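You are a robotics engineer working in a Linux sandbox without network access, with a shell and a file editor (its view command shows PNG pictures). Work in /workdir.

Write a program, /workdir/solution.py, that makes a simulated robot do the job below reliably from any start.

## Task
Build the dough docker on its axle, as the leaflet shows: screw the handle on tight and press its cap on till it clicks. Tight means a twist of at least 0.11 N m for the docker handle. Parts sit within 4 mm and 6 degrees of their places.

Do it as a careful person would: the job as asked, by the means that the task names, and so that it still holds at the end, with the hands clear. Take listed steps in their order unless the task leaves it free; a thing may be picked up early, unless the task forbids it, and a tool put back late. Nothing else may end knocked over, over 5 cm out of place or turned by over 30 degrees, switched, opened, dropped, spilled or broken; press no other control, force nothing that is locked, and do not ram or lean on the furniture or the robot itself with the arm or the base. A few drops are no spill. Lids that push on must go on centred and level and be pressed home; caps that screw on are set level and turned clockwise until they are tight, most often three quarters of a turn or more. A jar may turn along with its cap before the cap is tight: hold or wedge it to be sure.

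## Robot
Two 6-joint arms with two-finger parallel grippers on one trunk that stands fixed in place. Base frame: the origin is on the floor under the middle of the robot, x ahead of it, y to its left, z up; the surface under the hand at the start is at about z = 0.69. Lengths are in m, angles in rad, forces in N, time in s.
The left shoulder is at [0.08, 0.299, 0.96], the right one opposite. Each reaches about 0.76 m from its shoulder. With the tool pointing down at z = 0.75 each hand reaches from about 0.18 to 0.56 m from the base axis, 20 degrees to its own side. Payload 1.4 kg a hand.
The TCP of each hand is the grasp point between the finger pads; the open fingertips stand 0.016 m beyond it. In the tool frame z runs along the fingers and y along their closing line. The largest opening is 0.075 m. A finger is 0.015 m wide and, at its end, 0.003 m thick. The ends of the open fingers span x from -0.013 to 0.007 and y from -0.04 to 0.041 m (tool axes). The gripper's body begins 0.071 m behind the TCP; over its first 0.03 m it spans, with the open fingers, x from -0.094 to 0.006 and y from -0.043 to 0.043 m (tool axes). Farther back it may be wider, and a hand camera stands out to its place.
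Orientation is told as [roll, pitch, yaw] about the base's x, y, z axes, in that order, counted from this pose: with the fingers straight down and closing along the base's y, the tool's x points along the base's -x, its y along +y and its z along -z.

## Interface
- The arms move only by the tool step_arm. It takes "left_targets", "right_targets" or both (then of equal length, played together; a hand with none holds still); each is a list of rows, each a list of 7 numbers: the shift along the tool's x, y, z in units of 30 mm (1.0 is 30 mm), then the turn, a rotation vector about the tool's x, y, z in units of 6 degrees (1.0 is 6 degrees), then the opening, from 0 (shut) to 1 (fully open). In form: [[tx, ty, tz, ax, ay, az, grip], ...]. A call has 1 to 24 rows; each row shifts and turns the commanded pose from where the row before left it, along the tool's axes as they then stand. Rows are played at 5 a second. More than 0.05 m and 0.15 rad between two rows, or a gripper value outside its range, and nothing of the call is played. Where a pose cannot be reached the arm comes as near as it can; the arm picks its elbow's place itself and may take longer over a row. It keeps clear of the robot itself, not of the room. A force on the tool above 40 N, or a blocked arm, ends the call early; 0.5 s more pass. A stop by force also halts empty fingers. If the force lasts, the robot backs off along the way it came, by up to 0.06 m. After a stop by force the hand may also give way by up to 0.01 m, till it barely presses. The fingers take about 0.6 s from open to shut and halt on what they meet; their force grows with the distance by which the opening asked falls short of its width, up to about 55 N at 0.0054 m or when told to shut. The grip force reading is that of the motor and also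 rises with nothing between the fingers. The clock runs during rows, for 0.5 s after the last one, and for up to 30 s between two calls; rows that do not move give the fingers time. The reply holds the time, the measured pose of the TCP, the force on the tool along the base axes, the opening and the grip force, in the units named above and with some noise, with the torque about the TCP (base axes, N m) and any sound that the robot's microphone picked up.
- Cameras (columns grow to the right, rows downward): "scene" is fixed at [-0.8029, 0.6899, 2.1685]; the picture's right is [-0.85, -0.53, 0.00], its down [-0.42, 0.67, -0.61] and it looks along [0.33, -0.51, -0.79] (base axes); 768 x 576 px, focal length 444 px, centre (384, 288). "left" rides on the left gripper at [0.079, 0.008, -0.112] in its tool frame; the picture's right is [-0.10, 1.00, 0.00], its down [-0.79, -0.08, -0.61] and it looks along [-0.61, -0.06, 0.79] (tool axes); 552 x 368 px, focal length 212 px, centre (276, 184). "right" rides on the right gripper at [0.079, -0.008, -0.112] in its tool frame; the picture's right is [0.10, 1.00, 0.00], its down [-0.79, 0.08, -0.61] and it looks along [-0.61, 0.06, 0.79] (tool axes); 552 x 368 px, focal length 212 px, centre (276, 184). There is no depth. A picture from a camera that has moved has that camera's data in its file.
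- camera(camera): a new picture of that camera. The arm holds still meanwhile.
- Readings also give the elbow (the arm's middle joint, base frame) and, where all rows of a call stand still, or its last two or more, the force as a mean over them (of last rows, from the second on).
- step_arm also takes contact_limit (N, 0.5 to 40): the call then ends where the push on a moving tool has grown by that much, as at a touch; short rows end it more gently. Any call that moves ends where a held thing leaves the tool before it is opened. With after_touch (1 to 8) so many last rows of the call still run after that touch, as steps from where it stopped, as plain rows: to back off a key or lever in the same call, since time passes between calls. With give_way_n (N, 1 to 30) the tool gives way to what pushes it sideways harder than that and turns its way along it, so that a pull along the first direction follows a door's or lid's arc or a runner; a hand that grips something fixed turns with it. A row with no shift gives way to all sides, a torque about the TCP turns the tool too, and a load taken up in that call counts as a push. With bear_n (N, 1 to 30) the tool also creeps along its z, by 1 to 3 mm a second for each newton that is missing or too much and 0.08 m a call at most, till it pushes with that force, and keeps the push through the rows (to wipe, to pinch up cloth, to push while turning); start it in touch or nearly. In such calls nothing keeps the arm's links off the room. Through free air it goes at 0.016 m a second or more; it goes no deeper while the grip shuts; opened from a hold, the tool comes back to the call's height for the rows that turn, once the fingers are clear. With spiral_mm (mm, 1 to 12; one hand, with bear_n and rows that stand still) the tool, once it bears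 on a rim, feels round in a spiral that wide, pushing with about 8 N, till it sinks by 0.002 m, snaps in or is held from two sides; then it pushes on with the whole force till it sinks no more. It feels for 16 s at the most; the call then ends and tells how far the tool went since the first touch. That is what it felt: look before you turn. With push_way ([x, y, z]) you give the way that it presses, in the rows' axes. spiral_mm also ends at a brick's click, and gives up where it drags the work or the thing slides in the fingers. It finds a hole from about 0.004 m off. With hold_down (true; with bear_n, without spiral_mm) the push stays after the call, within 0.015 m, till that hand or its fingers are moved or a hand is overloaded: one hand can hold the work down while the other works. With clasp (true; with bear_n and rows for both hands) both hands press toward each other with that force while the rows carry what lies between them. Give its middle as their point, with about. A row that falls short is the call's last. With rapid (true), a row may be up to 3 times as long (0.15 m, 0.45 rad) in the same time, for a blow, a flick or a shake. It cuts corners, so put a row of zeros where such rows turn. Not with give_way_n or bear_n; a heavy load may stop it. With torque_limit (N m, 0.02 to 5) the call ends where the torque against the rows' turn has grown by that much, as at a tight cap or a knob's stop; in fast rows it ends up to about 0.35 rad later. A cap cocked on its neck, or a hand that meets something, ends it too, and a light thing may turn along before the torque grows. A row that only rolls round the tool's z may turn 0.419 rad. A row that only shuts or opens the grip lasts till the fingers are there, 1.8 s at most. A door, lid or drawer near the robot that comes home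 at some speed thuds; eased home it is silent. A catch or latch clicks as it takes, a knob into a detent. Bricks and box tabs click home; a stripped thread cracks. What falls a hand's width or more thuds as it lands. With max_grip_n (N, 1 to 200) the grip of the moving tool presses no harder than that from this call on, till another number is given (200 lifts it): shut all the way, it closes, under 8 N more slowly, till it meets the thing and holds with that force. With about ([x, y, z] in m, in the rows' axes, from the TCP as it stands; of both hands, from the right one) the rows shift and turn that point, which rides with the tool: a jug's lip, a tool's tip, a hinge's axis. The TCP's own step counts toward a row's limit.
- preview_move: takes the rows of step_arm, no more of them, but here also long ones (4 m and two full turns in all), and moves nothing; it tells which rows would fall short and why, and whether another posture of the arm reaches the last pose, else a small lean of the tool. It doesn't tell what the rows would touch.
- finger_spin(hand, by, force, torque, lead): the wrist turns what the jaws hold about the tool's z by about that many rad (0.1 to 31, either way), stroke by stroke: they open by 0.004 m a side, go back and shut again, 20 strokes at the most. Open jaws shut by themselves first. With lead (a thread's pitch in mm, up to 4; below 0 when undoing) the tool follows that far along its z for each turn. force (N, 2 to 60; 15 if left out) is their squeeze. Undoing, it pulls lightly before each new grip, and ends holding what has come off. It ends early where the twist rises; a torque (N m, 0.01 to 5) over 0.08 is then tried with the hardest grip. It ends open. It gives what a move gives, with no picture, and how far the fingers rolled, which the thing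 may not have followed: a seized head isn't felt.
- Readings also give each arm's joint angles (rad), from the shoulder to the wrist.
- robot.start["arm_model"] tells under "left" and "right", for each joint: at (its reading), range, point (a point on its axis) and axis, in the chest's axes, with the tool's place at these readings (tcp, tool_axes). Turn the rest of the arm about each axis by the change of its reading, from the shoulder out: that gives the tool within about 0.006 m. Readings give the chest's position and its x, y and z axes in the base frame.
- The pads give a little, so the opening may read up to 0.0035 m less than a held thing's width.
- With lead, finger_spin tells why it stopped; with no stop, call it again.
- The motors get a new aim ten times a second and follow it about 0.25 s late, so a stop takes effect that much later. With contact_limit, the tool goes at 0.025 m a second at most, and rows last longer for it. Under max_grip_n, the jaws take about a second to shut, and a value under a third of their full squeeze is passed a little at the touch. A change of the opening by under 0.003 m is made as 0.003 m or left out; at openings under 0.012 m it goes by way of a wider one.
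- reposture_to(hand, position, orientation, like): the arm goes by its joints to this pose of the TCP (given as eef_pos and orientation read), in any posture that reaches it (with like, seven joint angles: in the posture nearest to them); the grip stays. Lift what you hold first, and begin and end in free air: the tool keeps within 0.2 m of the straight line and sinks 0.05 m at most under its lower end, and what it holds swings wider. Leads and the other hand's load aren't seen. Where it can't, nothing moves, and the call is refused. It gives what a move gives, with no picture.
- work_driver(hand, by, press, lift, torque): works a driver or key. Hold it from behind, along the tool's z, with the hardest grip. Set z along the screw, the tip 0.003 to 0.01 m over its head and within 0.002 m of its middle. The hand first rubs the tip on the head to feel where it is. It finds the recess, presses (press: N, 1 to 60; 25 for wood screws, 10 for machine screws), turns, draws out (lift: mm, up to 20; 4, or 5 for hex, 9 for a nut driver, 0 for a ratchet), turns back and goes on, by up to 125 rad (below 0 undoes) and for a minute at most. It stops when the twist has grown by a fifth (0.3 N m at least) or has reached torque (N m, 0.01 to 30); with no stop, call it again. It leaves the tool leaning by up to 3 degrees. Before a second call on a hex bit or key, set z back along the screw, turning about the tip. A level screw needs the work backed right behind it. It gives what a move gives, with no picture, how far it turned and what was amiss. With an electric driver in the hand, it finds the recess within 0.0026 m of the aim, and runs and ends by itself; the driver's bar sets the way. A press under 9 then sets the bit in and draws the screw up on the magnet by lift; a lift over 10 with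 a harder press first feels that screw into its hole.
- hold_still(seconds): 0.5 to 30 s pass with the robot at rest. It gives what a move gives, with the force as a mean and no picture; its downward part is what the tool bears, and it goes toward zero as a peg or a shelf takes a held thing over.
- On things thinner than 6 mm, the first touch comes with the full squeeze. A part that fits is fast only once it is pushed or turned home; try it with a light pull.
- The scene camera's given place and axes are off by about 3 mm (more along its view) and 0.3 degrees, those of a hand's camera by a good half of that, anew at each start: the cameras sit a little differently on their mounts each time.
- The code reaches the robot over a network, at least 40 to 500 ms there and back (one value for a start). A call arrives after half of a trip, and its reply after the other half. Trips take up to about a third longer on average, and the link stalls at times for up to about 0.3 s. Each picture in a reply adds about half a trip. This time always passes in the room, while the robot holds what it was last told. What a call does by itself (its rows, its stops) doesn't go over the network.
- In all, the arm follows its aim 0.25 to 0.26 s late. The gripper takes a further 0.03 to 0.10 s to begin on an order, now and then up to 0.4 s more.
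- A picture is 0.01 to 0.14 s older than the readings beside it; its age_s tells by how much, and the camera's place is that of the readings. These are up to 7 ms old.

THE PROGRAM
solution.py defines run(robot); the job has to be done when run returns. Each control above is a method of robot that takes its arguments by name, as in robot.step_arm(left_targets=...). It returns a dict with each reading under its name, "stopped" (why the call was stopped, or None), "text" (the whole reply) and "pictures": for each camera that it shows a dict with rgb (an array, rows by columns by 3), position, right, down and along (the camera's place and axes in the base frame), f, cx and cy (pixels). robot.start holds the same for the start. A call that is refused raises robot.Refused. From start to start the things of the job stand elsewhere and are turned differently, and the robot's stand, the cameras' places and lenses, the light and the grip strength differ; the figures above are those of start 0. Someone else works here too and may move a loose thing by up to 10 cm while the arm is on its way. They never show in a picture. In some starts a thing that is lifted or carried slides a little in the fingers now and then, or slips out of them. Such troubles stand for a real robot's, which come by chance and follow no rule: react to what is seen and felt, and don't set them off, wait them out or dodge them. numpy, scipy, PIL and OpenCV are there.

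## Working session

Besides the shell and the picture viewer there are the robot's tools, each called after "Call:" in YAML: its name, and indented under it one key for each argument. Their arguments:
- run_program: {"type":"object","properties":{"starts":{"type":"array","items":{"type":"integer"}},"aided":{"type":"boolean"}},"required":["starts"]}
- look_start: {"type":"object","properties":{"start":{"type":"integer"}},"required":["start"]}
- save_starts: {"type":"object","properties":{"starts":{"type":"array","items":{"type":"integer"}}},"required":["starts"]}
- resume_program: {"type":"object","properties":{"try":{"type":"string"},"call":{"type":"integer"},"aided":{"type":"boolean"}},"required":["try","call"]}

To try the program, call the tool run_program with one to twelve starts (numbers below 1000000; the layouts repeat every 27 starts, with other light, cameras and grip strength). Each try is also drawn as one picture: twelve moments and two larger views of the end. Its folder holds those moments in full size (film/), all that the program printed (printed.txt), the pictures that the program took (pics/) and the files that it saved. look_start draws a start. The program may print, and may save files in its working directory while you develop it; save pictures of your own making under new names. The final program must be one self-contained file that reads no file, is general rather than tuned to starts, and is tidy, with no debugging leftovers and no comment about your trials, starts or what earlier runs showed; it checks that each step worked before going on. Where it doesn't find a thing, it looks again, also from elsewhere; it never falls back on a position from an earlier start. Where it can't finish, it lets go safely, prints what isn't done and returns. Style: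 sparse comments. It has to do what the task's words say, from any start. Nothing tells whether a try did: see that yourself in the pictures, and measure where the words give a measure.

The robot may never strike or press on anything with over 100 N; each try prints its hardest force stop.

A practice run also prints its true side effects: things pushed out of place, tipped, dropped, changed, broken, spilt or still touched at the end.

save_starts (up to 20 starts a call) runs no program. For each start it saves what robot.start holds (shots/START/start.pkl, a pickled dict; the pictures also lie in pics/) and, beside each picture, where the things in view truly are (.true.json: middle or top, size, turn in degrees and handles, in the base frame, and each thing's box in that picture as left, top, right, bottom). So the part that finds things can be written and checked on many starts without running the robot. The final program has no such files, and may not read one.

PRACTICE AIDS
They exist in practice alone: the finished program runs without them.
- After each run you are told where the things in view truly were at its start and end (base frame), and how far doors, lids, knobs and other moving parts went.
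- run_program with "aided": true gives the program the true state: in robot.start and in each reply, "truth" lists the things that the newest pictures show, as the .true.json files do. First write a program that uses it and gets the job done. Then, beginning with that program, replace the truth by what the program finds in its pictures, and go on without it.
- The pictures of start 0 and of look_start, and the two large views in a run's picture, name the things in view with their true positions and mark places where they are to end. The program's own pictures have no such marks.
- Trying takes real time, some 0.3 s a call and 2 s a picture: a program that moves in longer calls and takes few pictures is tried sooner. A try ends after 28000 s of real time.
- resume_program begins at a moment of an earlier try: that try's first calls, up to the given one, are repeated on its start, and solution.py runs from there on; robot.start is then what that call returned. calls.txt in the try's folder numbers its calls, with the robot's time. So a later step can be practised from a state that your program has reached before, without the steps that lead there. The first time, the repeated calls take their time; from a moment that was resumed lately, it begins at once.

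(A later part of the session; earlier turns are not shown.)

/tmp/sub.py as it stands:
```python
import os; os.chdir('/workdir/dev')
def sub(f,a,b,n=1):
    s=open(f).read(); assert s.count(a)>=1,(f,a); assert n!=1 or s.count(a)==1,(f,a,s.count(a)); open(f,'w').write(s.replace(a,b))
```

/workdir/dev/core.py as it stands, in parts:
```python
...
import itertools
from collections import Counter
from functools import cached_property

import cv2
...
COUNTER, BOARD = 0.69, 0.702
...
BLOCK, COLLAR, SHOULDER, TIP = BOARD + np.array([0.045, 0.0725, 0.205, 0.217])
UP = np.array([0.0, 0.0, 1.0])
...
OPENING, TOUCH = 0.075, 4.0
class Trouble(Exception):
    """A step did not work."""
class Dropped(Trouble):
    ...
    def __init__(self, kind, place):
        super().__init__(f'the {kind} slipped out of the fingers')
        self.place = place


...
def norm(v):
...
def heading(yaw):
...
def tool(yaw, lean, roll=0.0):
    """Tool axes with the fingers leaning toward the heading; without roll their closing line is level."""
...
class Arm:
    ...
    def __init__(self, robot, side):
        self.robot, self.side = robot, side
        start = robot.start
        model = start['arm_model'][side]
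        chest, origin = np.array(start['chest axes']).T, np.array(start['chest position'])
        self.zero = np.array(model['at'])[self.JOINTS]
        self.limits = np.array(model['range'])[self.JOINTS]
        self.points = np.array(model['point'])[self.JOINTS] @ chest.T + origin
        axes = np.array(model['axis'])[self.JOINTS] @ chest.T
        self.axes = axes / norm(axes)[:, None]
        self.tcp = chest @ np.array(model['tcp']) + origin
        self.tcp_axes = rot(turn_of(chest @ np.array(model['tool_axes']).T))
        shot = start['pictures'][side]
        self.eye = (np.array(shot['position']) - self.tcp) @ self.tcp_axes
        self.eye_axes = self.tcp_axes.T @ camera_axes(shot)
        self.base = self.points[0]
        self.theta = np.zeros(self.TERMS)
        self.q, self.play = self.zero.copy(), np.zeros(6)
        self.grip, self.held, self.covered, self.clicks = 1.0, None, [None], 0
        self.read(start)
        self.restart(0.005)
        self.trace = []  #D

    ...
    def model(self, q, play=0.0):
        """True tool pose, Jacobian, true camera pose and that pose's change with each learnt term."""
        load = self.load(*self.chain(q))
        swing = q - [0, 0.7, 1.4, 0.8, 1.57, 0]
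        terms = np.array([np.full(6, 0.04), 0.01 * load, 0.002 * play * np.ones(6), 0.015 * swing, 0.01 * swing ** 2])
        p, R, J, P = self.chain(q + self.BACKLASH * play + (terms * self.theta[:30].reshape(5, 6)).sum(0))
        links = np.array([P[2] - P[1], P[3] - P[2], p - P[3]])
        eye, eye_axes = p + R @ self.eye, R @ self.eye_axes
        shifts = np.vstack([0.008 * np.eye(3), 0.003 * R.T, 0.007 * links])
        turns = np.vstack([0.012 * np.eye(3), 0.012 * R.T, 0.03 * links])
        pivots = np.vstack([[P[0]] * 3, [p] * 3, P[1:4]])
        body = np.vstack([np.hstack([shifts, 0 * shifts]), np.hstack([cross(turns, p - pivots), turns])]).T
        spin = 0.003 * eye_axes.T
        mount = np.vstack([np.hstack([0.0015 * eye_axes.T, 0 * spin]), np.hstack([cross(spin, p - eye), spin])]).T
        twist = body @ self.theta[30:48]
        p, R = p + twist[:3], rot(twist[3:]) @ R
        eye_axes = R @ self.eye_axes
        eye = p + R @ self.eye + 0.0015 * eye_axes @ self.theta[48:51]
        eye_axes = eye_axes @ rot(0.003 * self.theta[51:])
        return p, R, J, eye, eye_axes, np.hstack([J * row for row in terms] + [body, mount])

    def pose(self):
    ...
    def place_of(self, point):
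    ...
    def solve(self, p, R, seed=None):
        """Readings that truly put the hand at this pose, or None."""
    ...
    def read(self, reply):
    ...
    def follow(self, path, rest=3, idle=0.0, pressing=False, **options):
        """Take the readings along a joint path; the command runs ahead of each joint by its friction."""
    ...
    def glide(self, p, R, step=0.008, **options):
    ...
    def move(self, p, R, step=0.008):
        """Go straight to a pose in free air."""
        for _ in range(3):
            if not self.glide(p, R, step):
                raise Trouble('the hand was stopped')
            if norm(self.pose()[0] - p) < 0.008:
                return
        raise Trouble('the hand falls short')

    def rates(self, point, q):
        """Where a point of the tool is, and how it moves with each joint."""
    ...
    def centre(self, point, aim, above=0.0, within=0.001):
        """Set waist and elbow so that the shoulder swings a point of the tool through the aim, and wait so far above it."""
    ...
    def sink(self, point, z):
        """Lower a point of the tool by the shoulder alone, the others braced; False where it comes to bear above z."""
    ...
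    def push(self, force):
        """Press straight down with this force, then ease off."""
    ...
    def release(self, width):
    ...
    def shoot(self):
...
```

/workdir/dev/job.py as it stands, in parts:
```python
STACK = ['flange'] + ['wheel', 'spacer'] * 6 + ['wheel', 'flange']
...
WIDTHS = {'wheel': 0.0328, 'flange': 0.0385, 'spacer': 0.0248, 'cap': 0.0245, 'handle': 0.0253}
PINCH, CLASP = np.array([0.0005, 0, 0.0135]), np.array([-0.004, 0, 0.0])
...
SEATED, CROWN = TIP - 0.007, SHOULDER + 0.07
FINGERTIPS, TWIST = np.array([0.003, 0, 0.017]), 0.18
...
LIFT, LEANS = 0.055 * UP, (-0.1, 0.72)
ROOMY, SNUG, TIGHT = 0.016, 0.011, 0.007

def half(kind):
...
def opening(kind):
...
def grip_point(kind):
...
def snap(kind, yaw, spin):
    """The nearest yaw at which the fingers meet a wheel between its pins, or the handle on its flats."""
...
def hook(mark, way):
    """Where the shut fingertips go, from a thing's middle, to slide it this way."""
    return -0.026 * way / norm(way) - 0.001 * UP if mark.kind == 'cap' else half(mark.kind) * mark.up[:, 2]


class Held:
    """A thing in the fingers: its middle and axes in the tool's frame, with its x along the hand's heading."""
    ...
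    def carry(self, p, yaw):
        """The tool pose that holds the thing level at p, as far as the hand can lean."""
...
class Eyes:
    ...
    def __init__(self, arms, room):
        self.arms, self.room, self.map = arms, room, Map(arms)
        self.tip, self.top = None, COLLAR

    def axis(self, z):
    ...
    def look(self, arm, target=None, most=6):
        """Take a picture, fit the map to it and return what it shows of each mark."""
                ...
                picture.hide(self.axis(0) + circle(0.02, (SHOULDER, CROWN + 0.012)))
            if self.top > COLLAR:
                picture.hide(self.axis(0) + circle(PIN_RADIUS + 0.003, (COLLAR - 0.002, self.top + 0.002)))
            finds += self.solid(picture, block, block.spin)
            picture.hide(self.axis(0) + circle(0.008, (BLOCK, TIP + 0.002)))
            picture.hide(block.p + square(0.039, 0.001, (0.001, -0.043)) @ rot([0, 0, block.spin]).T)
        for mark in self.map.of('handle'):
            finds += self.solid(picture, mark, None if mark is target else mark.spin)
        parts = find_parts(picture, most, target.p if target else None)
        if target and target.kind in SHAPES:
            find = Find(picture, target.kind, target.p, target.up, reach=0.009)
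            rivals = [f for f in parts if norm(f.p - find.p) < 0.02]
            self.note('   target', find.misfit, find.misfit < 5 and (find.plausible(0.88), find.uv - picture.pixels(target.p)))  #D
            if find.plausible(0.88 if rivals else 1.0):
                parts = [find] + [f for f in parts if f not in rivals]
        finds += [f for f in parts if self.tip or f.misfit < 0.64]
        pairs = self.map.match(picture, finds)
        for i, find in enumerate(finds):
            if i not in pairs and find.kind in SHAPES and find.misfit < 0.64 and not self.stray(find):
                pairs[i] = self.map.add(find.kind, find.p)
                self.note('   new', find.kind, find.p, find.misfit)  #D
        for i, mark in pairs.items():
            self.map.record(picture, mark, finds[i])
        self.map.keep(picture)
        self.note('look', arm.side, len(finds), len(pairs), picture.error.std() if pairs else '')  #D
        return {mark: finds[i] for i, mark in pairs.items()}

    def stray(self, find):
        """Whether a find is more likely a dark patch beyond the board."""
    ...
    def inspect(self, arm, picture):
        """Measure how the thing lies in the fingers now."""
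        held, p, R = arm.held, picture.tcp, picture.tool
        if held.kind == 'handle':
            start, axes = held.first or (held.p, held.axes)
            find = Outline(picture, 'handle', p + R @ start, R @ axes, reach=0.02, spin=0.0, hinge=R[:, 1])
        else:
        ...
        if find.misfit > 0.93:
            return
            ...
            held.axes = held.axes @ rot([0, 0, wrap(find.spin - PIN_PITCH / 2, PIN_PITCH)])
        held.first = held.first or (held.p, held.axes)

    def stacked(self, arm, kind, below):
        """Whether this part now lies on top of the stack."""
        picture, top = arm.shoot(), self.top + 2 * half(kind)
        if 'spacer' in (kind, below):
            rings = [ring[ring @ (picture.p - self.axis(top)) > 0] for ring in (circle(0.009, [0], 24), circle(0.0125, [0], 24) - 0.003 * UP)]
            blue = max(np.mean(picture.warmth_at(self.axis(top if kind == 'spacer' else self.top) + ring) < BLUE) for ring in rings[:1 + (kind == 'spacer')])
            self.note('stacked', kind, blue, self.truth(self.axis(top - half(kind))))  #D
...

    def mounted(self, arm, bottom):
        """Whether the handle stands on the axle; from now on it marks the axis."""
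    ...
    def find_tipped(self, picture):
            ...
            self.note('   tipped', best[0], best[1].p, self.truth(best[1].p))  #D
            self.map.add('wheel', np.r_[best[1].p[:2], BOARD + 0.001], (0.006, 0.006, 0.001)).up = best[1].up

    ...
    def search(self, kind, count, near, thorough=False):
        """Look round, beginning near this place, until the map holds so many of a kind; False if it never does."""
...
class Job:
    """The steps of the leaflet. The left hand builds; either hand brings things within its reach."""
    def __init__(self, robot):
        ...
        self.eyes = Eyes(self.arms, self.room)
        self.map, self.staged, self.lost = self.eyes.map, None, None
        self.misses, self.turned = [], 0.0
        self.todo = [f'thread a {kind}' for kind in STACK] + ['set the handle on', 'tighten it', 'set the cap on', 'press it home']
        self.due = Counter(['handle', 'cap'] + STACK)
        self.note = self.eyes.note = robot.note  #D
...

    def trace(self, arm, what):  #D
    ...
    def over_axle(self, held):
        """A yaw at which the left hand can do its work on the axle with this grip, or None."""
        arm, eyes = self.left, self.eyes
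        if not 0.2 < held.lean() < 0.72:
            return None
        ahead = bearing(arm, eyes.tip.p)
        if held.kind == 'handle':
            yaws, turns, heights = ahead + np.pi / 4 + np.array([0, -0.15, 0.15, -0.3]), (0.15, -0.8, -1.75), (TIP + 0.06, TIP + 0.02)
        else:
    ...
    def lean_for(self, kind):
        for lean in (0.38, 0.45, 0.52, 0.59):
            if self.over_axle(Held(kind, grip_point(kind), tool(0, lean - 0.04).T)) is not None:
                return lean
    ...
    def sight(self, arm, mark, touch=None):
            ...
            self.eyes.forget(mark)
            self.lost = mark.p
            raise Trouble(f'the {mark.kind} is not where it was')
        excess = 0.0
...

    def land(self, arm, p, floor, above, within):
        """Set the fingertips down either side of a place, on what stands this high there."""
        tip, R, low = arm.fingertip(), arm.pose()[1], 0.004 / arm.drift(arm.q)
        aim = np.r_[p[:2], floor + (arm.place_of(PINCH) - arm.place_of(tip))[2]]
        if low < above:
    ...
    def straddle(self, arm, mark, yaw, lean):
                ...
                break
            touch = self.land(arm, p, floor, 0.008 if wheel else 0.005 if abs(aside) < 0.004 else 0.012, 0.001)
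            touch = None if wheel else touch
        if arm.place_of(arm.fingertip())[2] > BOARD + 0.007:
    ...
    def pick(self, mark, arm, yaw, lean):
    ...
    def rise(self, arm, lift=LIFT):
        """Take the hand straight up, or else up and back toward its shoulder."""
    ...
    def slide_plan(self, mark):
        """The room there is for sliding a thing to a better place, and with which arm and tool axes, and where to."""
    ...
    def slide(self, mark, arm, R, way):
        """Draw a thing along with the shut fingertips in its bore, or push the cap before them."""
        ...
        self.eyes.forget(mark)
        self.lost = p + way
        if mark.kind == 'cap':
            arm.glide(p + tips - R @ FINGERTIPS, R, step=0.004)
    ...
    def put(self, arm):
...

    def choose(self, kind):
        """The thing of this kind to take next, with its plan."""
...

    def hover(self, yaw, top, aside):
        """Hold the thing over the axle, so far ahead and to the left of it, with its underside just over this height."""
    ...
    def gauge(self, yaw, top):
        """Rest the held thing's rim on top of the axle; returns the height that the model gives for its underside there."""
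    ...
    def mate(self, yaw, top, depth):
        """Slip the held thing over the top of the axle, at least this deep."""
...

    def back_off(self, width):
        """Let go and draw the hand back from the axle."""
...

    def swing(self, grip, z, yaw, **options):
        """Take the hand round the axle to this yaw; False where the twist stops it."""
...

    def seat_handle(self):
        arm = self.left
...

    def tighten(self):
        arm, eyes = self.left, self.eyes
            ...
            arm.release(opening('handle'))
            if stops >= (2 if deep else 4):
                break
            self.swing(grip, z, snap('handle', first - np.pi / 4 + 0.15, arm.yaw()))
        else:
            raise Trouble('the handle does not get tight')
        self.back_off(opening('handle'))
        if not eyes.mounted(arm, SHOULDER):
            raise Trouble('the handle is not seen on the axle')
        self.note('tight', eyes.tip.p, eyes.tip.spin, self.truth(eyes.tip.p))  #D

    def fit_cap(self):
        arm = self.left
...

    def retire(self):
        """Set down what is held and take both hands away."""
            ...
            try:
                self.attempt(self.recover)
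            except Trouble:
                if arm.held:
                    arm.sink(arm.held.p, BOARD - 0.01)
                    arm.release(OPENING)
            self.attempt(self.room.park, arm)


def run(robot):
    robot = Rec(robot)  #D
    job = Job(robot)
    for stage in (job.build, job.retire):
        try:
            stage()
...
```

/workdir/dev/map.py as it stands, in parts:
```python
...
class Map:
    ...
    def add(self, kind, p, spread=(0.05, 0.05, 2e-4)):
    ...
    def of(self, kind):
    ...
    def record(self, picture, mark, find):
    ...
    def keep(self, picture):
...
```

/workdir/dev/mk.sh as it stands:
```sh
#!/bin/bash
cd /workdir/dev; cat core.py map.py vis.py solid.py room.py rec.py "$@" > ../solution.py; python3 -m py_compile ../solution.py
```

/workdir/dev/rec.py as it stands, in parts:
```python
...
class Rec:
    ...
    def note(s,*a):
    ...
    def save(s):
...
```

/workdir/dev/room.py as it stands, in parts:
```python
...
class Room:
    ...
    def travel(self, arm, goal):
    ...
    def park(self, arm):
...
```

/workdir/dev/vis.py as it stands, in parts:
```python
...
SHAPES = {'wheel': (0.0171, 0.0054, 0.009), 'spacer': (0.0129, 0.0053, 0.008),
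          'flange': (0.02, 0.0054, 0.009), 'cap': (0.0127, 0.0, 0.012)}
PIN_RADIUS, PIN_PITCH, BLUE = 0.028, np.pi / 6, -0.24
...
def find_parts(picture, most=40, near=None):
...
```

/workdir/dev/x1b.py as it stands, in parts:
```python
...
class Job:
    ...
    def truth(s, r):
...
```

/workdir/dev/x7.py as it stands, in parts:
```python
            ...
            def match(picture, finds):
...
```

```bash
cd /workdir/dev; PYTHONPATH=/tmp python3 - <<'E'
from sub import *
# core
sub('core.py',"self.theta = np.zeros(self.TERMS)\n","self.theta, self.middle = np.zeros(self.TERMS), 0.0\n")
sub('core.py',"        return p, R, J, eye, eye_axes, np.hstack(","        return p + self.middle * R[:, 1], R, J, eye, eye_axes, np.hstack(")
sub('core.py',"""            if norm(self.pose()[0] - p) < 0.008:
                return
        raise Trouble('the hand falls short')
""","""            if norm(self.pose()[0] - p) < 0.008:
                break
        if norm(self.pose()[0] - p) > 0.02:
            raise Trouble('the hand falls short')
""")
sub('core.py',"self.place = place","self.kind, self.place = kind, place")
J='job.py'
sub(J,"ROOMY, SNUG, TIGHT = 0.016, 0.011, 0.007","ROOMY, SNUG, TIGHT, BARELY = 0.016, 0.011, 0.007, 0.003")
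sub(J,'''    """Where the shut fingertips go, from a thing's middle, to slide it this way."""
    return -0.026 * way / norm(way) - 0.001 * UP if mark.kind == 'cap' else half(mark.kind) * mark.up[:, 2]
''','''    """Where the shut fingertips go, from a thing's middle, to slide it this way: behind the cap, or at a bore's back edge."""
    way, normal = way / norm(way), mark.up[:, 2]
    if mark.kind == 'cap':
        return -0.026 * way - 0.001 * UP
    return half(mark.kind) * normal - (0.002 if normal[2] > 0.99 else 0.004) * (way - normal * (way @ normal))
''')
sub(J,"""        parts = find_parts(picture, most, target.p if target else None)
        if target and target.kind in SHAPES:""","""        parts, aimed = find_parts(picture, most, target.p if target else None), None
        if target and target.kind in SHAPES:""")
sub(J,"                parts = [find] + [f for f in parts if f not in rivals]\n","                parts, aimed = [find] + [f for f in parts if f not in rivals], find\n")
sub(J,"""        pairs = self.map.match(picture, finds)
        for i, find in enumerate(finds):
            if i not in pairs and find.kind in SHAPES and find.misfit < 0.64 and not self.stray(find):
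                pairs[i] = self.map.add(find.kind, find.p)
                self.note('   new', find.kind, find.p, find.misfit)  #D
        for i, mark in pairs.items():
            self.map.record(picture, mark, finds[i])
        self.map.keep(picture)
        self.note('look', arm.side, len(finds), len(pairs), picture.error.std() if pairs else '')  #D
        return {mark: finds[i] for i, mark in pairs.items()}
""","""        pairs, shown = self.map.match(picture, finds), {}
        for i, find in enumerate(finds):
            if i not in pairs and find is aimed and find.misfit < 0.7:
                shown[target], target.spin = find, find.spin
                self.note('   unmatched target')  #D
            elif i not in pairs and find.kind in SHAPES and find.misfit < 0.64 and not self.stray(find):
                pairs[i] = self.map.add(find.kind, find.p)
                self.note('   new', find.kind, find.p, find.misfit)  #D
        for i, mark in pairs.items():
            shown[mark] = finds[i]
            self.map.record(picture, mark, finds[i])
        self.map.keep(picture)
        self.note('look', arm.side, len(finds), len(pairs), picture.error.std() if pairs else '')  #D
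        return shown
""")
sub(J,"""        held, p, R = arm.held, picture.tcp, picture.tool
        if held.kind == 'handle':""","""        held, p, R = arm.held, picture.tcp, picture.tool
        if held.kind == 'cap' and norm(p + R @ held.p - self.axis(CROWN)) < 0.025:
            return
        if held.kind == 'handle':""")
sub(J,"""        held.first = held.first or (held.p, held.axes)
""","""        held.first = held.first or (held.p, held.axes)
        if held.kind in STACK and find.misfit < 0.85:
            # A held part lies midway between the fingers, which tells where they are before the camera.
            held.p[1] /= 2
            arm.middle += held.p[1]
            self.note('   middle', arm.side, arm.middle * 1e3)  #D
            picture.place()
""")
sub(J,"self.map.add('wheel', np.r_[best[1].p[:2], BOARD + 0.001], (0.006, 0.006, 0.001)).up = best[1].up",
 "p = np.r_[best[1].p[:2], np.clip(best[1].p[2] + 0.001, BOARD - 0.005, BOARD + 0.003)]\n            self.map.add('wheel', p, (0.006, 0.006, 0.002)).up = best[1].up")
sub(J,"""        self.map, self.staged, self.lost = self.eyes.map, None, None
        self.misses, self.turned = [], 0.0
        self.todo = [f'thread a {kind}' for kind in STACK] + ['set the handle on', 'tighten it', 'set the cap on', 'press it home']
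""","""        self.map, self.staged, self.lost = self.eyes.map, None, []
        self.misses, self.shortfall, self.turned, self.clicks = [], 0.07, 0.0, 0
        self.todo = [f'thread a {kind}' for kind in STACK] + ['set the handle on', 'tighten it', 'press the cap on']
""")
sub(J,"tool(0, lean - 0.04).T","tool(0, lean - self.shortfall).T")
sub(J,"            self.lost = mark.p\n","            self.lost.append((mark.kind, mark.p))\n")
sub(J,"        self.lost = p + way\n","        self.lost.append((mark.kind, p + way))\n")
sub(J,"def land(self, arm, p, floor, above, within):","def land(self, arm, p, floor, above, within, entry=0.0):")
sub(J,"aim = np.r_[p[:2], floor + (arm.place_of(PINCH)","aim = np.r_[p[:2], floor + entry + (arm.place_of(PINCH)")
sub(J,"""            touch = self.land(arm, p, floor, 0.008 if wheel else 0.005 if abs(aside) < 0.004 else 0.012, 0.001)
""","""            touch = self.land(arm, p, floor, 0.005 if wheel or abs(aside) < 0.004 else 0.012, 0.001, 0.003 * wheel)
""")
s=open(J).read()
a=s.index("    def choose(self, kind):"); b=s.index("    def hover(self")
s=s[:a]+'''    def recount(self):
        """Look for what has gone missing."""
        while self.lost:
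            kind, place = self.lost[-1]
            self.eyes.search(kind, self.due[kind], place)
            self.lost.pop()

    def choose(self, marks):
        """The best of these things to take, with its plan; None where one had to be slid to a better place first."""
        best = (-1.0,)
        for mark in sorted(marks, key=lambda m: (m.failures, m is not self.staged, m.hits < 3, norm(m.p - self.eyes.tip.p))):
            gap, *plan = self.plan(mark)
            best = max(best, (gap, mark, *plan), key=lambda b: b[0])
            if gap > ROOMY:
                break
        for mark in marks:
            if best[0] < SNUG and mark.kind in SHAPES:
                gap, *plan = self.slide_plan(mark)
                self.note('slide plan', mark.p, gap, plan and (plan[0].side, plan[1][:, 2], plan[2]))  #D
                if gap > max(best[0], BARELY):
                    self.slide(mark, *plan)
                    return None
        if best[0] < BARELY:
            raise Trouble(f'a {marks[0].kind} cannot be reached')
        return best[1:]

    def clear_block(self):
        """While the axle is bare, move away what could not be taken well beside a full one."""
        tip, posts = self.eyes.tip, self.room.posts
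        for _ in range(5):
            self.recount()
            posts['stack'] = (tip.p, PIN_RADIUS, CROWN)
            near = [m for m in self.map.marks if m.here and m.kind in WIDTHS and m.hits > 1 and norm((m.p - tip.p)[:2]) < 0.1]
            cramped = [m for m in near if self.plan(m)[0] < SNUG]
            del posts['stack']
            if not cramped:
                break
            plan = self.choose(cramped)
            if plan:
                self.pick(*plan)
                self.put(plan[1])

    def fetch(self, kind):
        """Get a thing of this kind into the left hand; returns the yaw for the work on the axle."""
        for _ in range(5):
            self.recount()
            if not self.eyes.search(kind, 1, self.eyes.tip.p, thorough=True):
                raise Trouble(f'no {kind} was found')
            plan = self.choose(self.map.of(kind))
            if not plan:
                continue
            _, arm, _, lean = plan
            self.pick(*plan)
            yaw = self.over_axle(arm.held) if arm is self.left else None
            if yaw is not None:
                return yaw
            if arm is self.left and arm.held.lean() < lean == self.lean_for(kind):
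                self.shortfall += 0.03
            self.put(arm)
        raise Trouble(f'the {kind} could not be brought to the axle')

'''+s[b:]
a=s.index("    def back_off(self, width):"); b=s.index("    def swing(self")
s=s[:a]+'''    def grasp(self, kind):
        """How the left hand means to hold a thing."""
        return Held(kind, grip_point(kind), tool(0, self.lean_for(kind)).T)

    def facing(self, grip):
        yaw = self.over_axle(grip)
        if yaw is None:
            raise Trouble('the hand cannot work on the axle')
        return yaw

    def watch(self, kind, z, turn=0.0):
        """Have the empty left hand stand just before the axle at this height."""
        arm, grip = self.left, self.grasp(kind)
        off = arm.place_of(grip.p) - self.eyes.axis(z)
        if turn or abs(norm(off[:2]) - 0.05) > 0.015 or abs(off[2]) > 0.02:
            yaw = self.facing(grip) + turn
            self.room.park(self.right)
            self.room.travel(arm, arm.solve(*grip.carry(self.eyes.axis(z) - 0.05 * heading(yaw), yaw)))

    def thread(self, yaw):
        """Put the held part over the tip and take it down as far as the hand can follow."""
        arm, held, eyes = self.left, self.left.held, self.eyes
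        if eyes.top == COLLAR:
            self.gauge(yaw, TIP)
        aim = np.r_[self.mate(yaw, TIP, 0.01)[:2], max(eyes.top + half(held.kind) + 0.006, TIP - 0.062)]
        R = arm.pose()[1]
        arm.glide(aim - R @ held.p, R, step=0.004, pressing=True)
        self.note('lower', aim[2], (arm.place_of(held.p) - aim) * 1e3, arm.force)  #D

    def threaded(self, kind, sure):
        eyes = self.eyes
        self.watch(kind, max(eyes.top + 0.025, TIP - 0.047))
        seen, known = eyes.stacked(self.left, kind), len(self.map.of(kind))
        if not (sure and seen) and (eyes.search(kind, max(known + 1, self.due[kind]), eyes.tip.p) or not (sure or seen)):
            return False
        eyes.top, eyes.last = eyes.top + 2 * half(kind), kind
        self.room.posts['stack'] = (eyes.tip.p, PIN_RADIUS, eyes.top)
        return True

'''+s[b:]
a=s.index("    def seat_handle(self):"); b=s.index("    def tighten(self")
s=s[:a]+'''    def seat_handle(self, yaw):
        arm = self.left
        aim = self.mate(yaw, self.gauge(yaw, TIP), 0.004)
        arm.sink(arm.held.p, aim[2] - 0.008)
        self.trace(arm, 'seat')  #D
        self.swing(arm.held, arm.place_of(arm.held.p)[2] - 0.001, yaw - np.pi / 2, pressing=True, torque_limit=TWIST)
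        self.note('first stroke', arm.place_of(arm.held.p), arm.yaw(), arm.force, arm.torque)  #D

    def seated(self, kind, _, bottom=SEATED):
        for turn in (0.0, -0.8, -1.4):
            self.watch(kind, bottom + 0.05, turn)
            if self.eyes.mounted(self.left, bottom):
                self.note('seated', self.eyes.tip.p, self.eyes.tip.spin, self.truth(self.eyes.tip.p))  #D
                return True
        return False

'''+s[b:]
a=s.index("    def fit_cap(self):"); b=s.index("    def retire(self")
s=s[:a]+'''    def seat_cap(self, yaw):
        arm = self.left
        self.clicks = arm.clicks
        try:
            self.mate(yaw, self.gauge(yaw, CROWN), 0.003)
            arm.push(15)
        except Trouble:
            if arm.clicks == self.clicks:
                raise
        self.note('pushed', arm.clicks - self.clicks, arm.place_of(PINCH), arm.force)  #D

    def capped(self, kind, _):
        """Whether the cap has clicked, if need be under a harder push of the fingertips."""
        arm, eyes = self.left, self.eyes
        tips = Held(kind, FINGERTIPS, self.grasp(kind).axes)
        self.room.posts['axle'] = (eyes.tip.p, 0.018, CROWN + 0.006)
        arm.shoot(); self.note('cap', self.truth(self.eyes.axis(CROWN)))  #D
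        for force in (15, 19, 23):
            if arm.clicks > self.clicks:
                break
            p, R = tips.carry(eyes.axis(CROWN + 0.012), self.facing(tips))
            arm.grip = 0.0
            self.room.travel(arm, arm.solve(p + 0.02 * UP, R))
            eyes.look(arm)
            arm.move(p, R, step=0.005)
            arm.centre(FINGERTIPS, eyes.axis(CROWN + 0.004), 0.006)
            arm.push(force)
            self.note('pressed', arm.clicks - self.clicks, arm.place_of(FINGERTIPS), arm.force)  #D
            arm.move(p + 0.02 * UP, R)
        return arm.clicks > self.clicks

    def recover(self):
        """Get both hands empty and into free air."""
        for arm in self.arms:
            p, R = arm.pose()
            close = self.eyes.tip and norm((p - self.eyes.tip.p)[:2]) < 0.035
            if arm.held:
                clear = self.room.posts['axle'][2] + half(arm.held.kind) + 0.025 if close else BOARD + half(arm.held.kind) + 0.04
                if p[2] < clear:
                    self.rise(arm, (clear + 0.013 - p[2]) * UP)
                self.put(arm)
            elif close:
                if arm.grip < 0.01:
                    arm.release(0.052)
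                arm.move(p - 0.05 * heading(arm.yaw()) + 0.015 * UP, R)
            elif p[2] < BOARD + 0.06:
                arm.release(arm.width + 0.008 if arm.grip < 0.01 and arm.width > 0.01 else max(arm.width, 0.015))
                self.rise(arm)

    def attempt(self, step, *what):
        """Free the hands and do a step, again where it goes wrong."""
        for _ in range(8):
            try:
                self.recover()
                return step(*what)
            except Trouble as trouble:
                self.note('TROUBLE', trouble)  #D
                last = trouble
                if isinstance(trouble, Dropped):
                    self.lost.append((trouble.kind, trouble.place))
        raise last

    def bring(self, kind, place):
        """Fetch a thing, place it on the axle and let go; False where it slips out there before that."""
        yaw = self.fetch(kind)
        try:
            place(yaw)
        except Dropped as trouble:
            if norm((trouble.place - self.eyes.tip.p)[:2]) > 0.04:
                raise
            self.note('DROPPED', trouble, self.left.place_of(PINCH))  #D
            return False
        self.left.release(opening(kind))
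        return True

    def fit(self, kind, place, check):
        for _ in range(4):
            if self.attempt(check, kind, self.attempt(self.bring, kind, place)):
                self.due[kind] -= 1
                self.todo.pop(0)
                return
            self.note('TROUBLE check failed', kind)  #D
            self.lost.append((kind, self.eyes.tip.p))
        raise Trouble(f'the {kind} does not stay on the axle')

    def build(self):
        self.attempt(self.eyes.survey)
        for m in self.map.marks: self.note('mark', m.kind, m.hits, m.p, m.spin, self.truth(m.p))  #D
        self.lost += [(kind, self.eyes.tip.p) for kind in self.due]
        with suppress(Trouble):
            self.attempt(self.clear_block)
        self.note('CLEARED')  #D
        for kind in STACK:
            self.fit(kind, self.thread, self.threaded)
        self.fit('handle', self.seat_handle, self.seated)
        self.attempt(self.tighten)
        if not self.attempt(self.seated, 'handle', True, SHOULDER):
            raise Trouble('the handle is not seen on the axle')
        self.todo.pop(0)
        self.fit('cap', self.seat_cap, self.capped)

'''+s[b:]
open(J,'w').write(s)
sub(J,"""        arm, eyes = self.left, self.eyes
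        grip = Held('handle', CLASP, tool(0, self.lean_for('handle')).T)
        first, z, stops = self.over_axle(grip), SEATED + 0.034, 0
        if first is None:
            raise Trouble('the hand cannot go round the axle')
""","""        arm, eyes, grip = self.left, self.eyes, self.grasp('handle')
        first, z, stops = self.facing(grip), SEATED + 0.034, 0
""")
sub(J,"""            if stops >= (2 if deep else 4):
                break
            self.swing(grip, z, snap('handle', first - np.pi / 4 + 0.15, arm.yaw()))
        else:
            raise Trouble('the handle does not get tight')
        self.back_off(opening('handle'))
        if not eyes.mounted(arm, SHOULDER):
            raise Trouble('the handle is not seen on the axle')
        self.note('tight', eyes.tip.p, eyes.tip.spin, self.truth(eyes.tip.p))  #D
""","""            if stops >= (2 if deep else 4):
                return
            self.swing(grip, z, snap('handle', first - np.pi / 4 + 0.15, arm.yaw()))
        raise Trouble('the handle does not get tight')
""")
sub(J,"def stacked(self, arm, kind, below):","def stacked(self, arm, kind):")
sub(J,"if 'spacer' in (kind, below):","if 'spacer' in (kind, self.last):")
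sub(J,"self.tip, self.top = None, COLLAR","self.tip, self.top, self.last = None, COLLAR, None")
sub(J,"""            try:
                self.attempt(self.recover)
            except Trouble:
                if arm.held:
                    arm.sink(arm.held.p, BOARD - 0.01)
                    arm.release(OPENING)
            self.attempt(self.room.park, arm)
""","""            try:
                self.attempt(self.room.park, arm)
            except Trouble:
                if arm.held:
                    arm.sink(arm.held.p, BOARD - 0.01)
                    arm.release(OPENING)
                self.attempt(self.room.park, arm)
""")
sub('core.py',"from collections import Counter\n","from collections import Counter\nfrom contextlib import suppress\n")
E
./mk.sh job.py; grep -n "back_off\|self.lost" job.py
```

```text
289:        self.map, self.staged, self.lost = self.eyes.map, None, []
375:            self.lost.append((mark.kind, mark.p))
502:        self.lost.append((mark.kind, p + way))
566:        while self.lost:
567:            kind, place = self.lost[-1]
569:            self.lost.pop()
814:                    self.lost.append((trouble.kind, trouble.place))
837:            self.lost.append((kind, self.eyes.tip.p))
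843:        self.lost += [(kind, self.eyes.tip.p) for kind in self.due]
```

```bash
cd /workdir/dev; PYTHONPATH=/tmp python3 - <<'E'
from sub import *
J='job.py'
sub(J,"""            kind, place = self.lost[-1]
            self.eyes.search(kind, self.due[kind], place)
            self.lost.pop()
""","""            kind, place = self.lost.pop()
            self.eyes.search(kind, self.due[kind], place)
""")
sub(J,"""        best = (-1.0,)
        for mark in sorted(marks, key=lambda m: (m.failures, m is not self.staged, m.hits < 3, norm(m.p - self.eyes.tip.p))):
""","""        marks = sorted(marks, key=lambda m: (m.failures, m is not self.staged, m.hits < 3, norm(m.p - self.eyes.tip.p)))
        best = (-1.0,)
        for mark in marks:
""")
sub(J,"""            self.watch(kind, bottom + 0.05, turn)
            if self.eyes""","""            with suppress(Trouble):
                self.watch(kind, bottom + 0.05, turn)
            if self.eyes""")
E
cat > x7.py <<'E'


def run(robot):
    robot = Rec(robot)
    job = Job(robot); eyes = job.eyes
    try:
        job.attempt(eyes.survey)
        job.lost += [(kind, eyes.tip.p) for kind in job.due]
        job.attempt(job.clear_block)
        job.note('CLEARED')
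        for m in job.map.marks: job.note('mark', m.kind, m.hits, m.here, m.p, m.spin, job.truth(m.p))
        def hard():
            for _ in range(4):
                job.recount()
                marks = [m for m in job.map.marks if m.here and m.kind in SHAPES and job.plan(m)[0] < SNUG]
                if not marks: return
                job.note('HARD', [(m.kind, m.p) for m in marks])
                plan = job.choose(marks)
                if plan:
                    job.pick(*plan); job.put(plan[1])
        job.attempt(hard)
        job.attempt(job.recount)
    except Exception:
        import traceback; robot.note(traceback.format_exc())
    robot.note('END', Counter(m.kind for m in job.map.marks if m.here)); robot.save(); print(' ' * 2500)
E
./mk.sh job.py x7.py; python3 /tmp/t40.py 5 20 23 24 2>&1 | grep -A3 "cap"
```

```text
(no output)
```

Call:
run_program:
  starts: [35,10,21,53,17,47,5,23]
  aided: true

```text
start 35: the program ran to its end; ended at 217 s after 76 calls; force stops 0; side effects: none; picture: runs/026_start35/film.png
truly, at the start (base frame, m): end flange middle [0.254, 0.175, 0.706], turned -90.0 degrees; pin wheel middle [0.49, 0.227, 0.706], turned 62.0 degrees; spacer ring middle [0.469, 0.03, 0.706], turned -56.0 degrees; pin wheel middle [0.564, 0.419, 0.701], turned -125.0 degrees; spacer ring middle [0.459, -0.04, 0.706], turned -22.0 degrees; pin wheel middle [0.274, 0.446, 0.706], turned 34.0 degrees; spacer ring middle [0.474, -0.11, 0.706], turned 12.0 degrees; pin wheel middle [0.251, 0.351, 0.706], turned -52.0 degrees; spacer ring middle [0.346, 0.004, 0.706], turned 150.0 degrees; pin wheel middle [0.384, 0.365, 0.706], turned 63.0 degrees; spacer ring middle [0.379, -0.05, 0.706], turned 80.0 degrees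; pin wheel middle [0.37, 0.533, 0.706], turned 89.0 degrees; spacer ring middle [0.394, -0.12, 0.706], turned 114.0 degrees; pin wheel middle [0.37, 0.214, 0.706], turned -139.0 degrees; end flange middle [0.254, 0.095, 0.706], turned 148.0 degrees; docker handle middle [0.434, -0.185, 0.737], turned -90.0 degrees
truly, at the end (base frame, m): pin wheel middle [0.522, 0.414, 0.706], turned -122.0 degrees; pin wheel middle [0.274, 0.446, 0.706], turned 34.0 degrees; spacer ring middle [0.474, -0.11, 0.706], turned 12.0 degrees; pin wheel middle [0.384, 0.365, 0.706], turned 63.0 degrees; pin wheel middle [0.37, 0.533, 0.706], turned 89.0 degrees; docker handle middle [0.434, -0.185, 0.737], turned -90.0 degrees; docker leaflet middle [0.666, 0.123, 0.823], turned -88.0 degrees; docker axle middle [0.359, 0.14, 0.81], turned -90.0 degrees; long wooden board middle [0.359, 0.14, 0.718], turned -90.0 degrees; floured tray middle [0.459, -0.502, 0.707], turned -89.0 degrees

start 10: the program ran to its end; ended at 174 s after 61 calls; force stops 0; side effects: none; picture: runs/026_start10/film.png
truly, at the start (base frame, m): end flange middle [0.354, 0.025, 0.706], turned -90.0 degrees; pin wheel middle [0.395, 0.134, 0.706], turned -137.0 degrees; spacer ring middle [0.569, -0.12, 0.706], turned -56.0 degrees; pin wheel middle [0.664, 0.301, 0.701], turned 109.0 degrees; spacer ring middle [0.559, -0.19, 0.706], turned -22.0 degrees; pin wheel middle [0.542, 0.321, 0.706], turned -93.0 degrees; spacer ring middle [0.574, -0.26, 0.706], turned 12.0 degrees; pin wheel middle [0.436, 0.334, 0.706], turned 173.0 degrees; spacer ring middle [0.489, -0.082, 0.706], turned -74.0 degrees; pin wheel middle [0.441, 0.228, 0.706], turned 19.0 degrees; spacer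 ring middle [0.479, -0.2, 0.706], turned 80.0 degrees; pin wheel middle [0.286, 0.144, 0.706], turned 148.0 degrees; spacer ring middle [0.494, -0.27, 0.706], turned 114.0 degrees; pin wheel middle [0.566, 0.239, 0.706], turned 166.0 degrees; end flange middle [0.354, -0.055, 0.706], turned 148.0 degrees; docker handle middle [0.534, -0.335, 0.737], turned -90.0 degrees
truly, at the end (base frame, m): end flange middle [0.354, 0.025, 0.706], turned -90.0 degrees; spacer ring middle [0.569, -0.12, 0.706], turned -56.0 degrees; pin wheel middle [0.664, 0.301, 0.701], turned 109.0 degrees; spacer ring middle [0.559, -0.19, 0.706], turned -22.0 degrees; pin wheel middle [0.542, 0.321, 0.706], turned -93.0 degrees; spacer ring middle [0.574, -0.26, 0.706], turned 12.0 degrees; pin wheel middle [0.436, 0.334, 0.706], turned 173.0 degrees; spacer ring middle [0.489, -0.082, 0.706], turned -74.0 degrees; pin wheel middle [0.441, 0.228, 0.706], turned 19.0 degrees; spacer ring middle [0.479, -0.2, 0.706], turned 80.0 degrees; spacer ring middle [0.494, -0.27, 0.706], turned 114.0 degrees; pin wheel middle [0.566, 0.239, 0.706], turned 166.0 degrees; end flange middle [0.354, -0.055, 0.706], turned 148.0 degrees; docker handle middle [0.534, -0.335, 0.737], turned -90.0 degrees; handle cap middle [0.442, -0.157, 0.708], turned 95.0 degrees; docker axle middle [0.459, -0.01, 0.81], turned -90.0 degrees

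start 21: the program ran to its end; ended at 238 s after 85 calls; force stops 0; side effects: none; picture: runs/026_start21/film.png
truly, at the start (base frame, m): end flange middle [0.354, 0.025, 0.706], turned -90.0 degrees; pin wheel middle [0.336, 0.189, 0.706], turned 172.0 degrees; spacer ring middle [0.569, -0.12, 0.706], turned -56.0 degrees; pin wheel middle [0.543, 0.047, 0.706], turned -80.0 degrees; spacer ring middle [0.559, -0.19, 0.706], turned -22.0 degrees; pin wheel middle [0.452, 0.397, 0.706], turned 174.0 degrees; spacer ring middle [0.574, -0.26, 0.706], turned 12.0 degrees; pin wheel middle [0.38, 0.308, 0.706], turned 102.0 degrees; spacer ring middle [0.422, -0.092, 0.706], turned 82.0 degrees; pin wheel middle [0.484, 0.215, 0.706], turned 63.0 degrees; spacer ring middle [0.479, -0.2, 0.706], turned 80.0 degrees; pin wheel middle [0.653, 0.312, 0.705], turned -59.0 degrees; spacer ring middle [0.494, -0.27, 0.706], turned 114.0 degrees; pin wheel middle [0.298, 0.104, 0.706], turned -30.0 degrees; end flange middle [0.354, -0.055, 0.706], turned 148.0 degrees; docker handle middle [0.534, -0.335, 0.737], turned -90.0 degrees
truly, at the end (base frame, m): end flange middle [0.354, 0.025, 0.706], turned -90.0 degrees; pin wheel middle [0.336, 0.189, 0.706], turned 172.0 degrees; spacer ring middle [0.569, -0.12, 0.706], turned -56.0 degrees; pin wheel middle [0.543, 0.047, 0.706], turned -80.0 degrees; spacer ring middle [0.559, -0.19, 0.706], turned -22.0 degrees; pin wheel middle [0.452, 0.397, 0.706], turned 174.0 degrees; spacer ring middle [0.574, -0.26, 0.706], turned 12.0 degrees; pin wheel middle [0.38, 0.308, 0.706], turned 102.0 degrees; spacer ring middle [0.422, -0.092, 0.706], turned 82.0 degrees; spacer ring middle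 [0.479, -0.2, 0.706], turned 80.0 degrees; pin wheel middle [0.614, 0.312, 0.706], turned -56.0 degrees; spacer ring middle [0.494, -0.27, 0.706], turned 114.0 degrees; pin wheel middle [0.298, 0.104, 0.706], turned -30.0 degrees; end flange middle [0.354, -0.055, 0.706], turned 148.0 degrees; docker handle middle [0.534, -0.335, 0.737], turned -90.0 degrees; handle cap middle [0.513, -0.067, 0.708], turned -18.0 degrees

start 53: the program ran to its end; ended at 203 s after 68 calls; force stops 0; side effects: none; picture: runs/026_start53/film.png
truly, at the start (base frame, m): end flange middle [0.354, 0.175, 0.706], turned -90.0 degrees; pin wheel middle [0.48, 0.265, 0.706], turned 8.0 degrees; spacer ring middle [0.569, 0.03, 0.706], turned -56.0 degrees; pin wheel middle [0.34, 0.251, 0.706], turned -40.0 degrees; spacer ring middle [0.559, -0.04, 0.706], turned -22.0 degrees; pin wheel middle [0.591, 0.225, 0.706], turned 94.0 degrees; spacer ring middle [0.574, -0.11, 0.706], turned 12.0 degrees; pin wheel middle [0.521, 0.55, 0.706], turned 168.0 degrees; pin wheel middle [0.507, 0.36, 0.706], turned 129.0 degrees; spacer ring middle [0.479, -0.05, 0.706], turned 80.0 degrees; pin wheel middle [0.632, 0.515, 0.706], turned -178.0 degrees; spacer ring middle [0.494, -0.12, 0.706], turned 114.0 degrees; pin wheel middle [0.373, 0.425, 0.706], turned -53.0 degrees; end flange middle [0.354, 0.095, 0.706], turned 148.0 degrees; docker handle middle [0.534, -0.185, 0.737], turned -90.0 degrees; handle cap middle [0.381, 0.016, 0.708], turned 0.0 degrees
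truly, at the end (base frame, m): end flange middle [0.354, 0.175, 0.706], turned -90.0 degrees; pin wheel middle [0.48, 0.265, 0.706], turned 8.0 degrees; spacer ring middle [0.569, 0.03, 0.706], turned -56.0 degrees; pin wheel middle [0.34, 0.251, 0.706], turned -40.0 degrees; spacer ring middle [0.559, -0.04, 0.706], turned -22.0 degrees; pin wheel middle [0.591, 0.225, 0.706], turned 94.0 degrees; spacer ring middle [0.574, -0.11, 0.706], turned 12.0 degrees; pin wheel middle [0.521, 0.55, 0.706], turned 168.0 degrees; spacer ring middle [0.56, 0.15, 0.706], turned -89.0 degrees; pin wheel middle [0.507, 0.36, 0.706], turned 129.0 degrees; spacer ring middle [0.479, -0.05, 0.706], turned 80.0 degrees; pin wheel middle [0.632, 0.515, 0.706], turned -178.0 degrees; spacer ring middle [0.494, -0.12, 0.706], turned 114.0 degrees; pin wheel middle [0.373, 0.425, 0.706], turned -53.0 degrees; end flange middle [0.354, 0.095, 0.706], turned 148.0 degrees; docker handle middle [0.534, -0.185, 0.737], turned -90.0 degrees

start 17: the program ran to its end; ended at 174 s after 56 calls; force stops 0; side effects: none; picture: runs/026_start17/film.png
truly, at the start (base frame, m): end flange middle [0.354, 0.125, 0.706], turned -90.0 degrees; pin wheel middle [0.604, 0.193, 0.706], turned 45.0 degrees; spacer ring middle [0.569, -0.02, 0.706], turned -56.0 degrees; pin wheel middle [0.585, 0.333, 0.706], turned -59.0 degrees; spacer ring middle [0.559, -0.09, 0.706], turned -22.0 degrees; pin wheel middle [0.481, 0.404, 0.706], turned 92.0 degrees; spacer ring middle [0.574, -0.16, 0.706], turned 12.0 degrees; pin wheel middle [0.486, 0.187, 0.706], turned -177.0 degrees; spacer ring middle [0.53, 0.088, 0.706], turned -18.0 degrees; pin wheel middle [0.484, 0.315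, 0.706], turned 63.0 degrees; spacer ring middle [0.479, -0.1, 0.706], turned 80.0 degrees; pin wheel middle [0.365, 0.403, 0.706], turned -44.0 degrees; spacer ring middle [0.494, -0.17, 0.706], turned 114.0 degrees; pin wheel middle [0.299, 0.22, 0.706], turned -75.0 degrees; end flange middle [0.354, 0.045, 0.706], turned 148.0 degrees; docker handle middle [0.534, -0.235, 0.737], turned -90.0 degrees
truly, at the end (base frame, m): pin wheel middle [0.604, 0.193, 0.706], turned 45.0 degrees; spacer ring middle [0.569, -0.02, 0.706], turned -56.0 degrees; pin wheel middle [0.585, 0.333, 0.706], turned -59.0 degrees; spacer ring middle [0.559, -0.09, 0.706], turned -22.0 degrees; pin wheel middle [0.481, 0.404, 0.706], turned 92.0 degrees; spacer ring middle [0.574, -0.16, 0.706], turned 12.0 degrees; pin wheel middle [0.486, 0.187, 0.706], turned -177.0 degrees; spacer ring middle [0.543, 0.059, 0.706], turned -12.0 degrees; pin wheel middle [0.484, 0.315, 0.706], turned 63.0 degrees; spacer ring middle [0.479, -0.1, 0.706], turned 80.0 degrees; pin wheel middle [0.365, 0.403, 0.706], turned -44.0 degrees; spacer ring middle [0.494, -0.17, 0.706], turned 114.0 degrees; end flange middle [0.354, 0.045, 0.706], turned 148.0 degrees; docker handle middle [0.534, -0.235, 0.737], turned -90.0 degrees; handle cap middle [0.436, -0.037, 0.708], turned 39.0 degrees; docker axle middle [0.459, 0.09, 0.81], turned -90.0 degrees

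start 47: the program ran to its end; ended at 240 s after 93 calls; force stops 0; side effects: none; picture: runs/026_start47/film.png
truly, at the start (base frame, m): end flange middle [0.304, 0.175, 0.706], turned -90.0 degrees; pin wheel middle [0.376, 0.24, 0.706], turned 0.0 degrees; spacer ring middle [0.519, 0.03, 0.706], turned -56.0 degrees; spacer ring middle [0.509, -0.04, 0.706], turned -22.0 degrees; pin wheel middle [0.585, 0.514, 0.706], turned 170.0 degrees; spacer ring middle [0.524, -0.11, 0.706], turned 12.0 degrees; pin wheel middle [0.236, 0.251, 0.706], turned -90.0 degrees; spacer ring middle [0.396, 0.034, 0.706], turned -153.0 degrees; pin wheel middle [0.398, 0.377, 0.706], turned 166.0 degrees; spacer ring middle [0.429, -0.05, 0.706], turned 80.0 degrees; pin wheel middle [0.357, 0.54, 0.706], turned 56.0 degrees; spacer ring middle [0.444, -0.12, 0.706], turned 114.0 degrees; pin wheel middle [0.282, 0.376, 0.706], turned -42.0 degrees; end flange middle [0.304, 0.095, 0.706], turned 148.0 degrees; docker handle middle [0.484, -0.185, 0.737], turned -90.0 degrees; handle cap middle [0.486, 0.128, 0.708], turned -16.0 degrees
truly, at the end (base frame, m): end flange middle [0.304, 0.175, 0.706], turned -90.0 degrees; pin wheel middle [0.376, 0.24, 0.706], turned 0.0 degrees; pin wheel middle [0.588, 0.433, 0.706], turned 20.0 degrees; spacer ring middle [0.509, -0.04, 0.706], turned -22.0 degrees; spacer ring middle [0.524, -0.11, 0.706], turned 12.0 degrees; pin wheel middle [0.329, 0.315, 0.706], turned -107.0 degrees; pin wheel middle [0.398, 0.377, 0.706], turned 166.0 degrees; spacer ring middle [0.429, -0.05, 0.706], turned 80.0 degrees; spacer ring middle [0.444, -0.12, 0.706], turned 114.0 degrees; pin wheel middle [0.282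, 0.376, 0.706], turned -42.0 degrees; end flange middle [0.304, 0.095, 0.706], turned 148.0 degrees; docker handle middle [0.484, -0.185, 0.737], turned -90.0 degrees; docker axle middle [0.409, 0.14, 0.81], turned -90.0 degrees; long wooden board middle [0.409, 0.14, 0.718], turned -90.0 degrees; docker leaflet middle [0.722, 0.142, 0.823], turned -90.0 degrees; floured tray middle [0.496, -0.528, 0.707], turned -90.0 degrees

start 5: the program ran to its end; ended at 159 s after 57 calls; force stops 0; side effects: none; picture: runs/026_start5/film.png
truly, at the start (base frame, m): end flange middle [0.304, 0.175, 0.706], turned -90.0 degrees; pin wheel middle [0.564, 0.284, 0.706], turned 18.0 degrees; spacer ring middle [0.519, 0.03, 0.706], turned -56.0 degrees; pin wheel middle [0.553, 0.4, 0.706], turned -122.0 degrees; spacer ring middle [0.509, -0.04, 0.706], turned -22.0 degrees; pin wheel middle [0.406, 0.462, 0.706], turned -53.0 degrees; spacer ring middle [0.524, -0.11, 0.706], turned 12.0 degrees; pin wheel middle [0.424, 0.236, 0.706], turned 5.0 degrees; spacer ring middle [0.373, 0.028, 0.706], turned 30.0 degrees; pin wheel middle [0.356, 0.367, 0.706], turned -155.0 degrees; spacer ring middle [0.429, -0.05, 0.706], turned 80.0 degrees; pin wheel middle [0.463, 0.552, 0.706], turned -168.0 degrees; spacer ring middle [0.444, -0.12, 0.706], turned 114.0 degrees; pin wheel middle [0.316, 0.253, 0.706], turned 74.0 degrees; end flange middle [0.304, 0.095, 0.706], turned 148.0 degrees; docker handle middle [0.484, -0.185, 0.737], turned -90.0 degrees
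truly, at the end (base frame, m): pin wheel middle [0.564, 0.284, 0.706], turned 18.0 degrees; spacer ring middle [0.519, 0.03, 0.706], turned -56.0 degrees; pin wheel middle [0.553, 0.4, 0.706], turned -122.0 degrees; spacer ring middle [0.509, -0.04, 0.706], turned -22.0 degrees; pin wheel middle [0.406, 0.462, 0.706], turned -53.0 degrees; spacer ring middle [0.524, -0.11, 0.706], turned 12.0 degrees; pin wheel middle [0.424, 0.236, 0.706], turned 5.0 degrees; pin wheel middle [0.356, 0.367, 0.706], turned -155.0 degrees; pin wheel middle [0.463, 0.552, 0.706], turned -168.0 degrees; spacer ring middle [0.444, -0.12, 0.706], turned 114.0 degrees; docker handle middle [0.484, -0.185, 0.737], turned -90.0 degrees; handle cap middle [0.469, 0.28, 0.708], turned 63.0 degrees; docker axle middle [0.409, 0.14, 0.81], turned -90.0 degrees; long wooden board middle [0.409, 0.14, 0.718], turned -90.0 degrees; docker leaflet middle [0.722, 0.118, 0.823], turned -90.0 degrees; floured tray middle [0.515, -0.529, 0.707], turned -88.0 degrees

start 23: the program ran to its end; ended at 100 s after 36 calls; force stops 0; side effects: none; picture: runs/026_start23/film.png
truly, at the start (base frame, m): end flange middle [0.354, 0.175, 0.706], turned -90.0 degrees; pin wheel middle [0.579, 0.345, 0.706], turned 74.0 degrees; spacer ring middle [0.569, 0.03, 0.706], turned -56.0 degrees; pin wheel middle [0.594, 0.533, 0.706], turned -114.0 degrees; spacer ring middle [0.559, -0.04, 0.706], turned -22.0 degrees; pin wheel middle [0.558, 0.228, 0.706], turned 175.0 degrees; spacer ring middle [0.574, -0.11, 0.706], turned 12.0 degrees; pin wheel middle [0.487, 0.556, 0.706], turned 96.0 degrees; spacer ring middle [0.489, 0.025, 0.706], turned 46.0 degrees; pin wheel middle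 [0.484, 0.365, 0.706], turned 63.0 degrees; spacer ring middle [0.479, -0.05, 0.706], turned 80.0 degrees; pin wheel middle [0.377, 0.506, 0.706], turned -34.0 degrees; spacer ring middle [0.494, -0.12, 0.706], turned 114.0 degrees; pin wheel middle [0.345, 0.397, 0.706], turned 51.0 degrees; end flange middle [0.354, 0.095, 0.706], turned 148.0 degrees; docker handle middle [0.534, -0.185, 0.737], turned -90.0 degrees
truly, at the end (base frame, m): end flange middle [0.354, 0.175, 0.706], turned -90.0 degrees; pin wheel middle [0.579, 0.345, 0.706], turned 74.0 degrees; spacer ring middle [0.569, 0.03, 0.706], turned -56.0 degrees; pin wheel middle [0.594, 0.533, 0.706], turned -114.0 degrees; spacer ring middle [0.559, -0.04, 0.706], turned -22.0 degrees; pin wheel middle [0.558, 0.228, 0.706], turned 175.0 degrees; spacer ring middle [0.574, -0.11, 0.706], turned 12.0 degrees; pin wheel middle [0.487, 0.556, 0.706], turned 96.0 degrees; spacer ring middle [0.489, 0.025, 0.706], turned 46.0 degrees; pin wheel middle [0.484, 0.365, 0.706], turned 63.0 degrees; spacer ring middle [0.479, -0.05, 0.706], turned 80.0 degrees; pin wheel middle [0.377, 0.506, 0.706], turned -34.0 degrees; spacer ring middle [0.494, -0.12, 0.706], turned 114.0 degrees; pin wheel middle [0.345, 0.397, 0.706], turned 51.0 degrees; end flange middle [0.354, 0.095, 0.706], turned 148.0 degrees; docker handle middle [0.534, -0.185, 0.737], turned -90.0 degrees
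```

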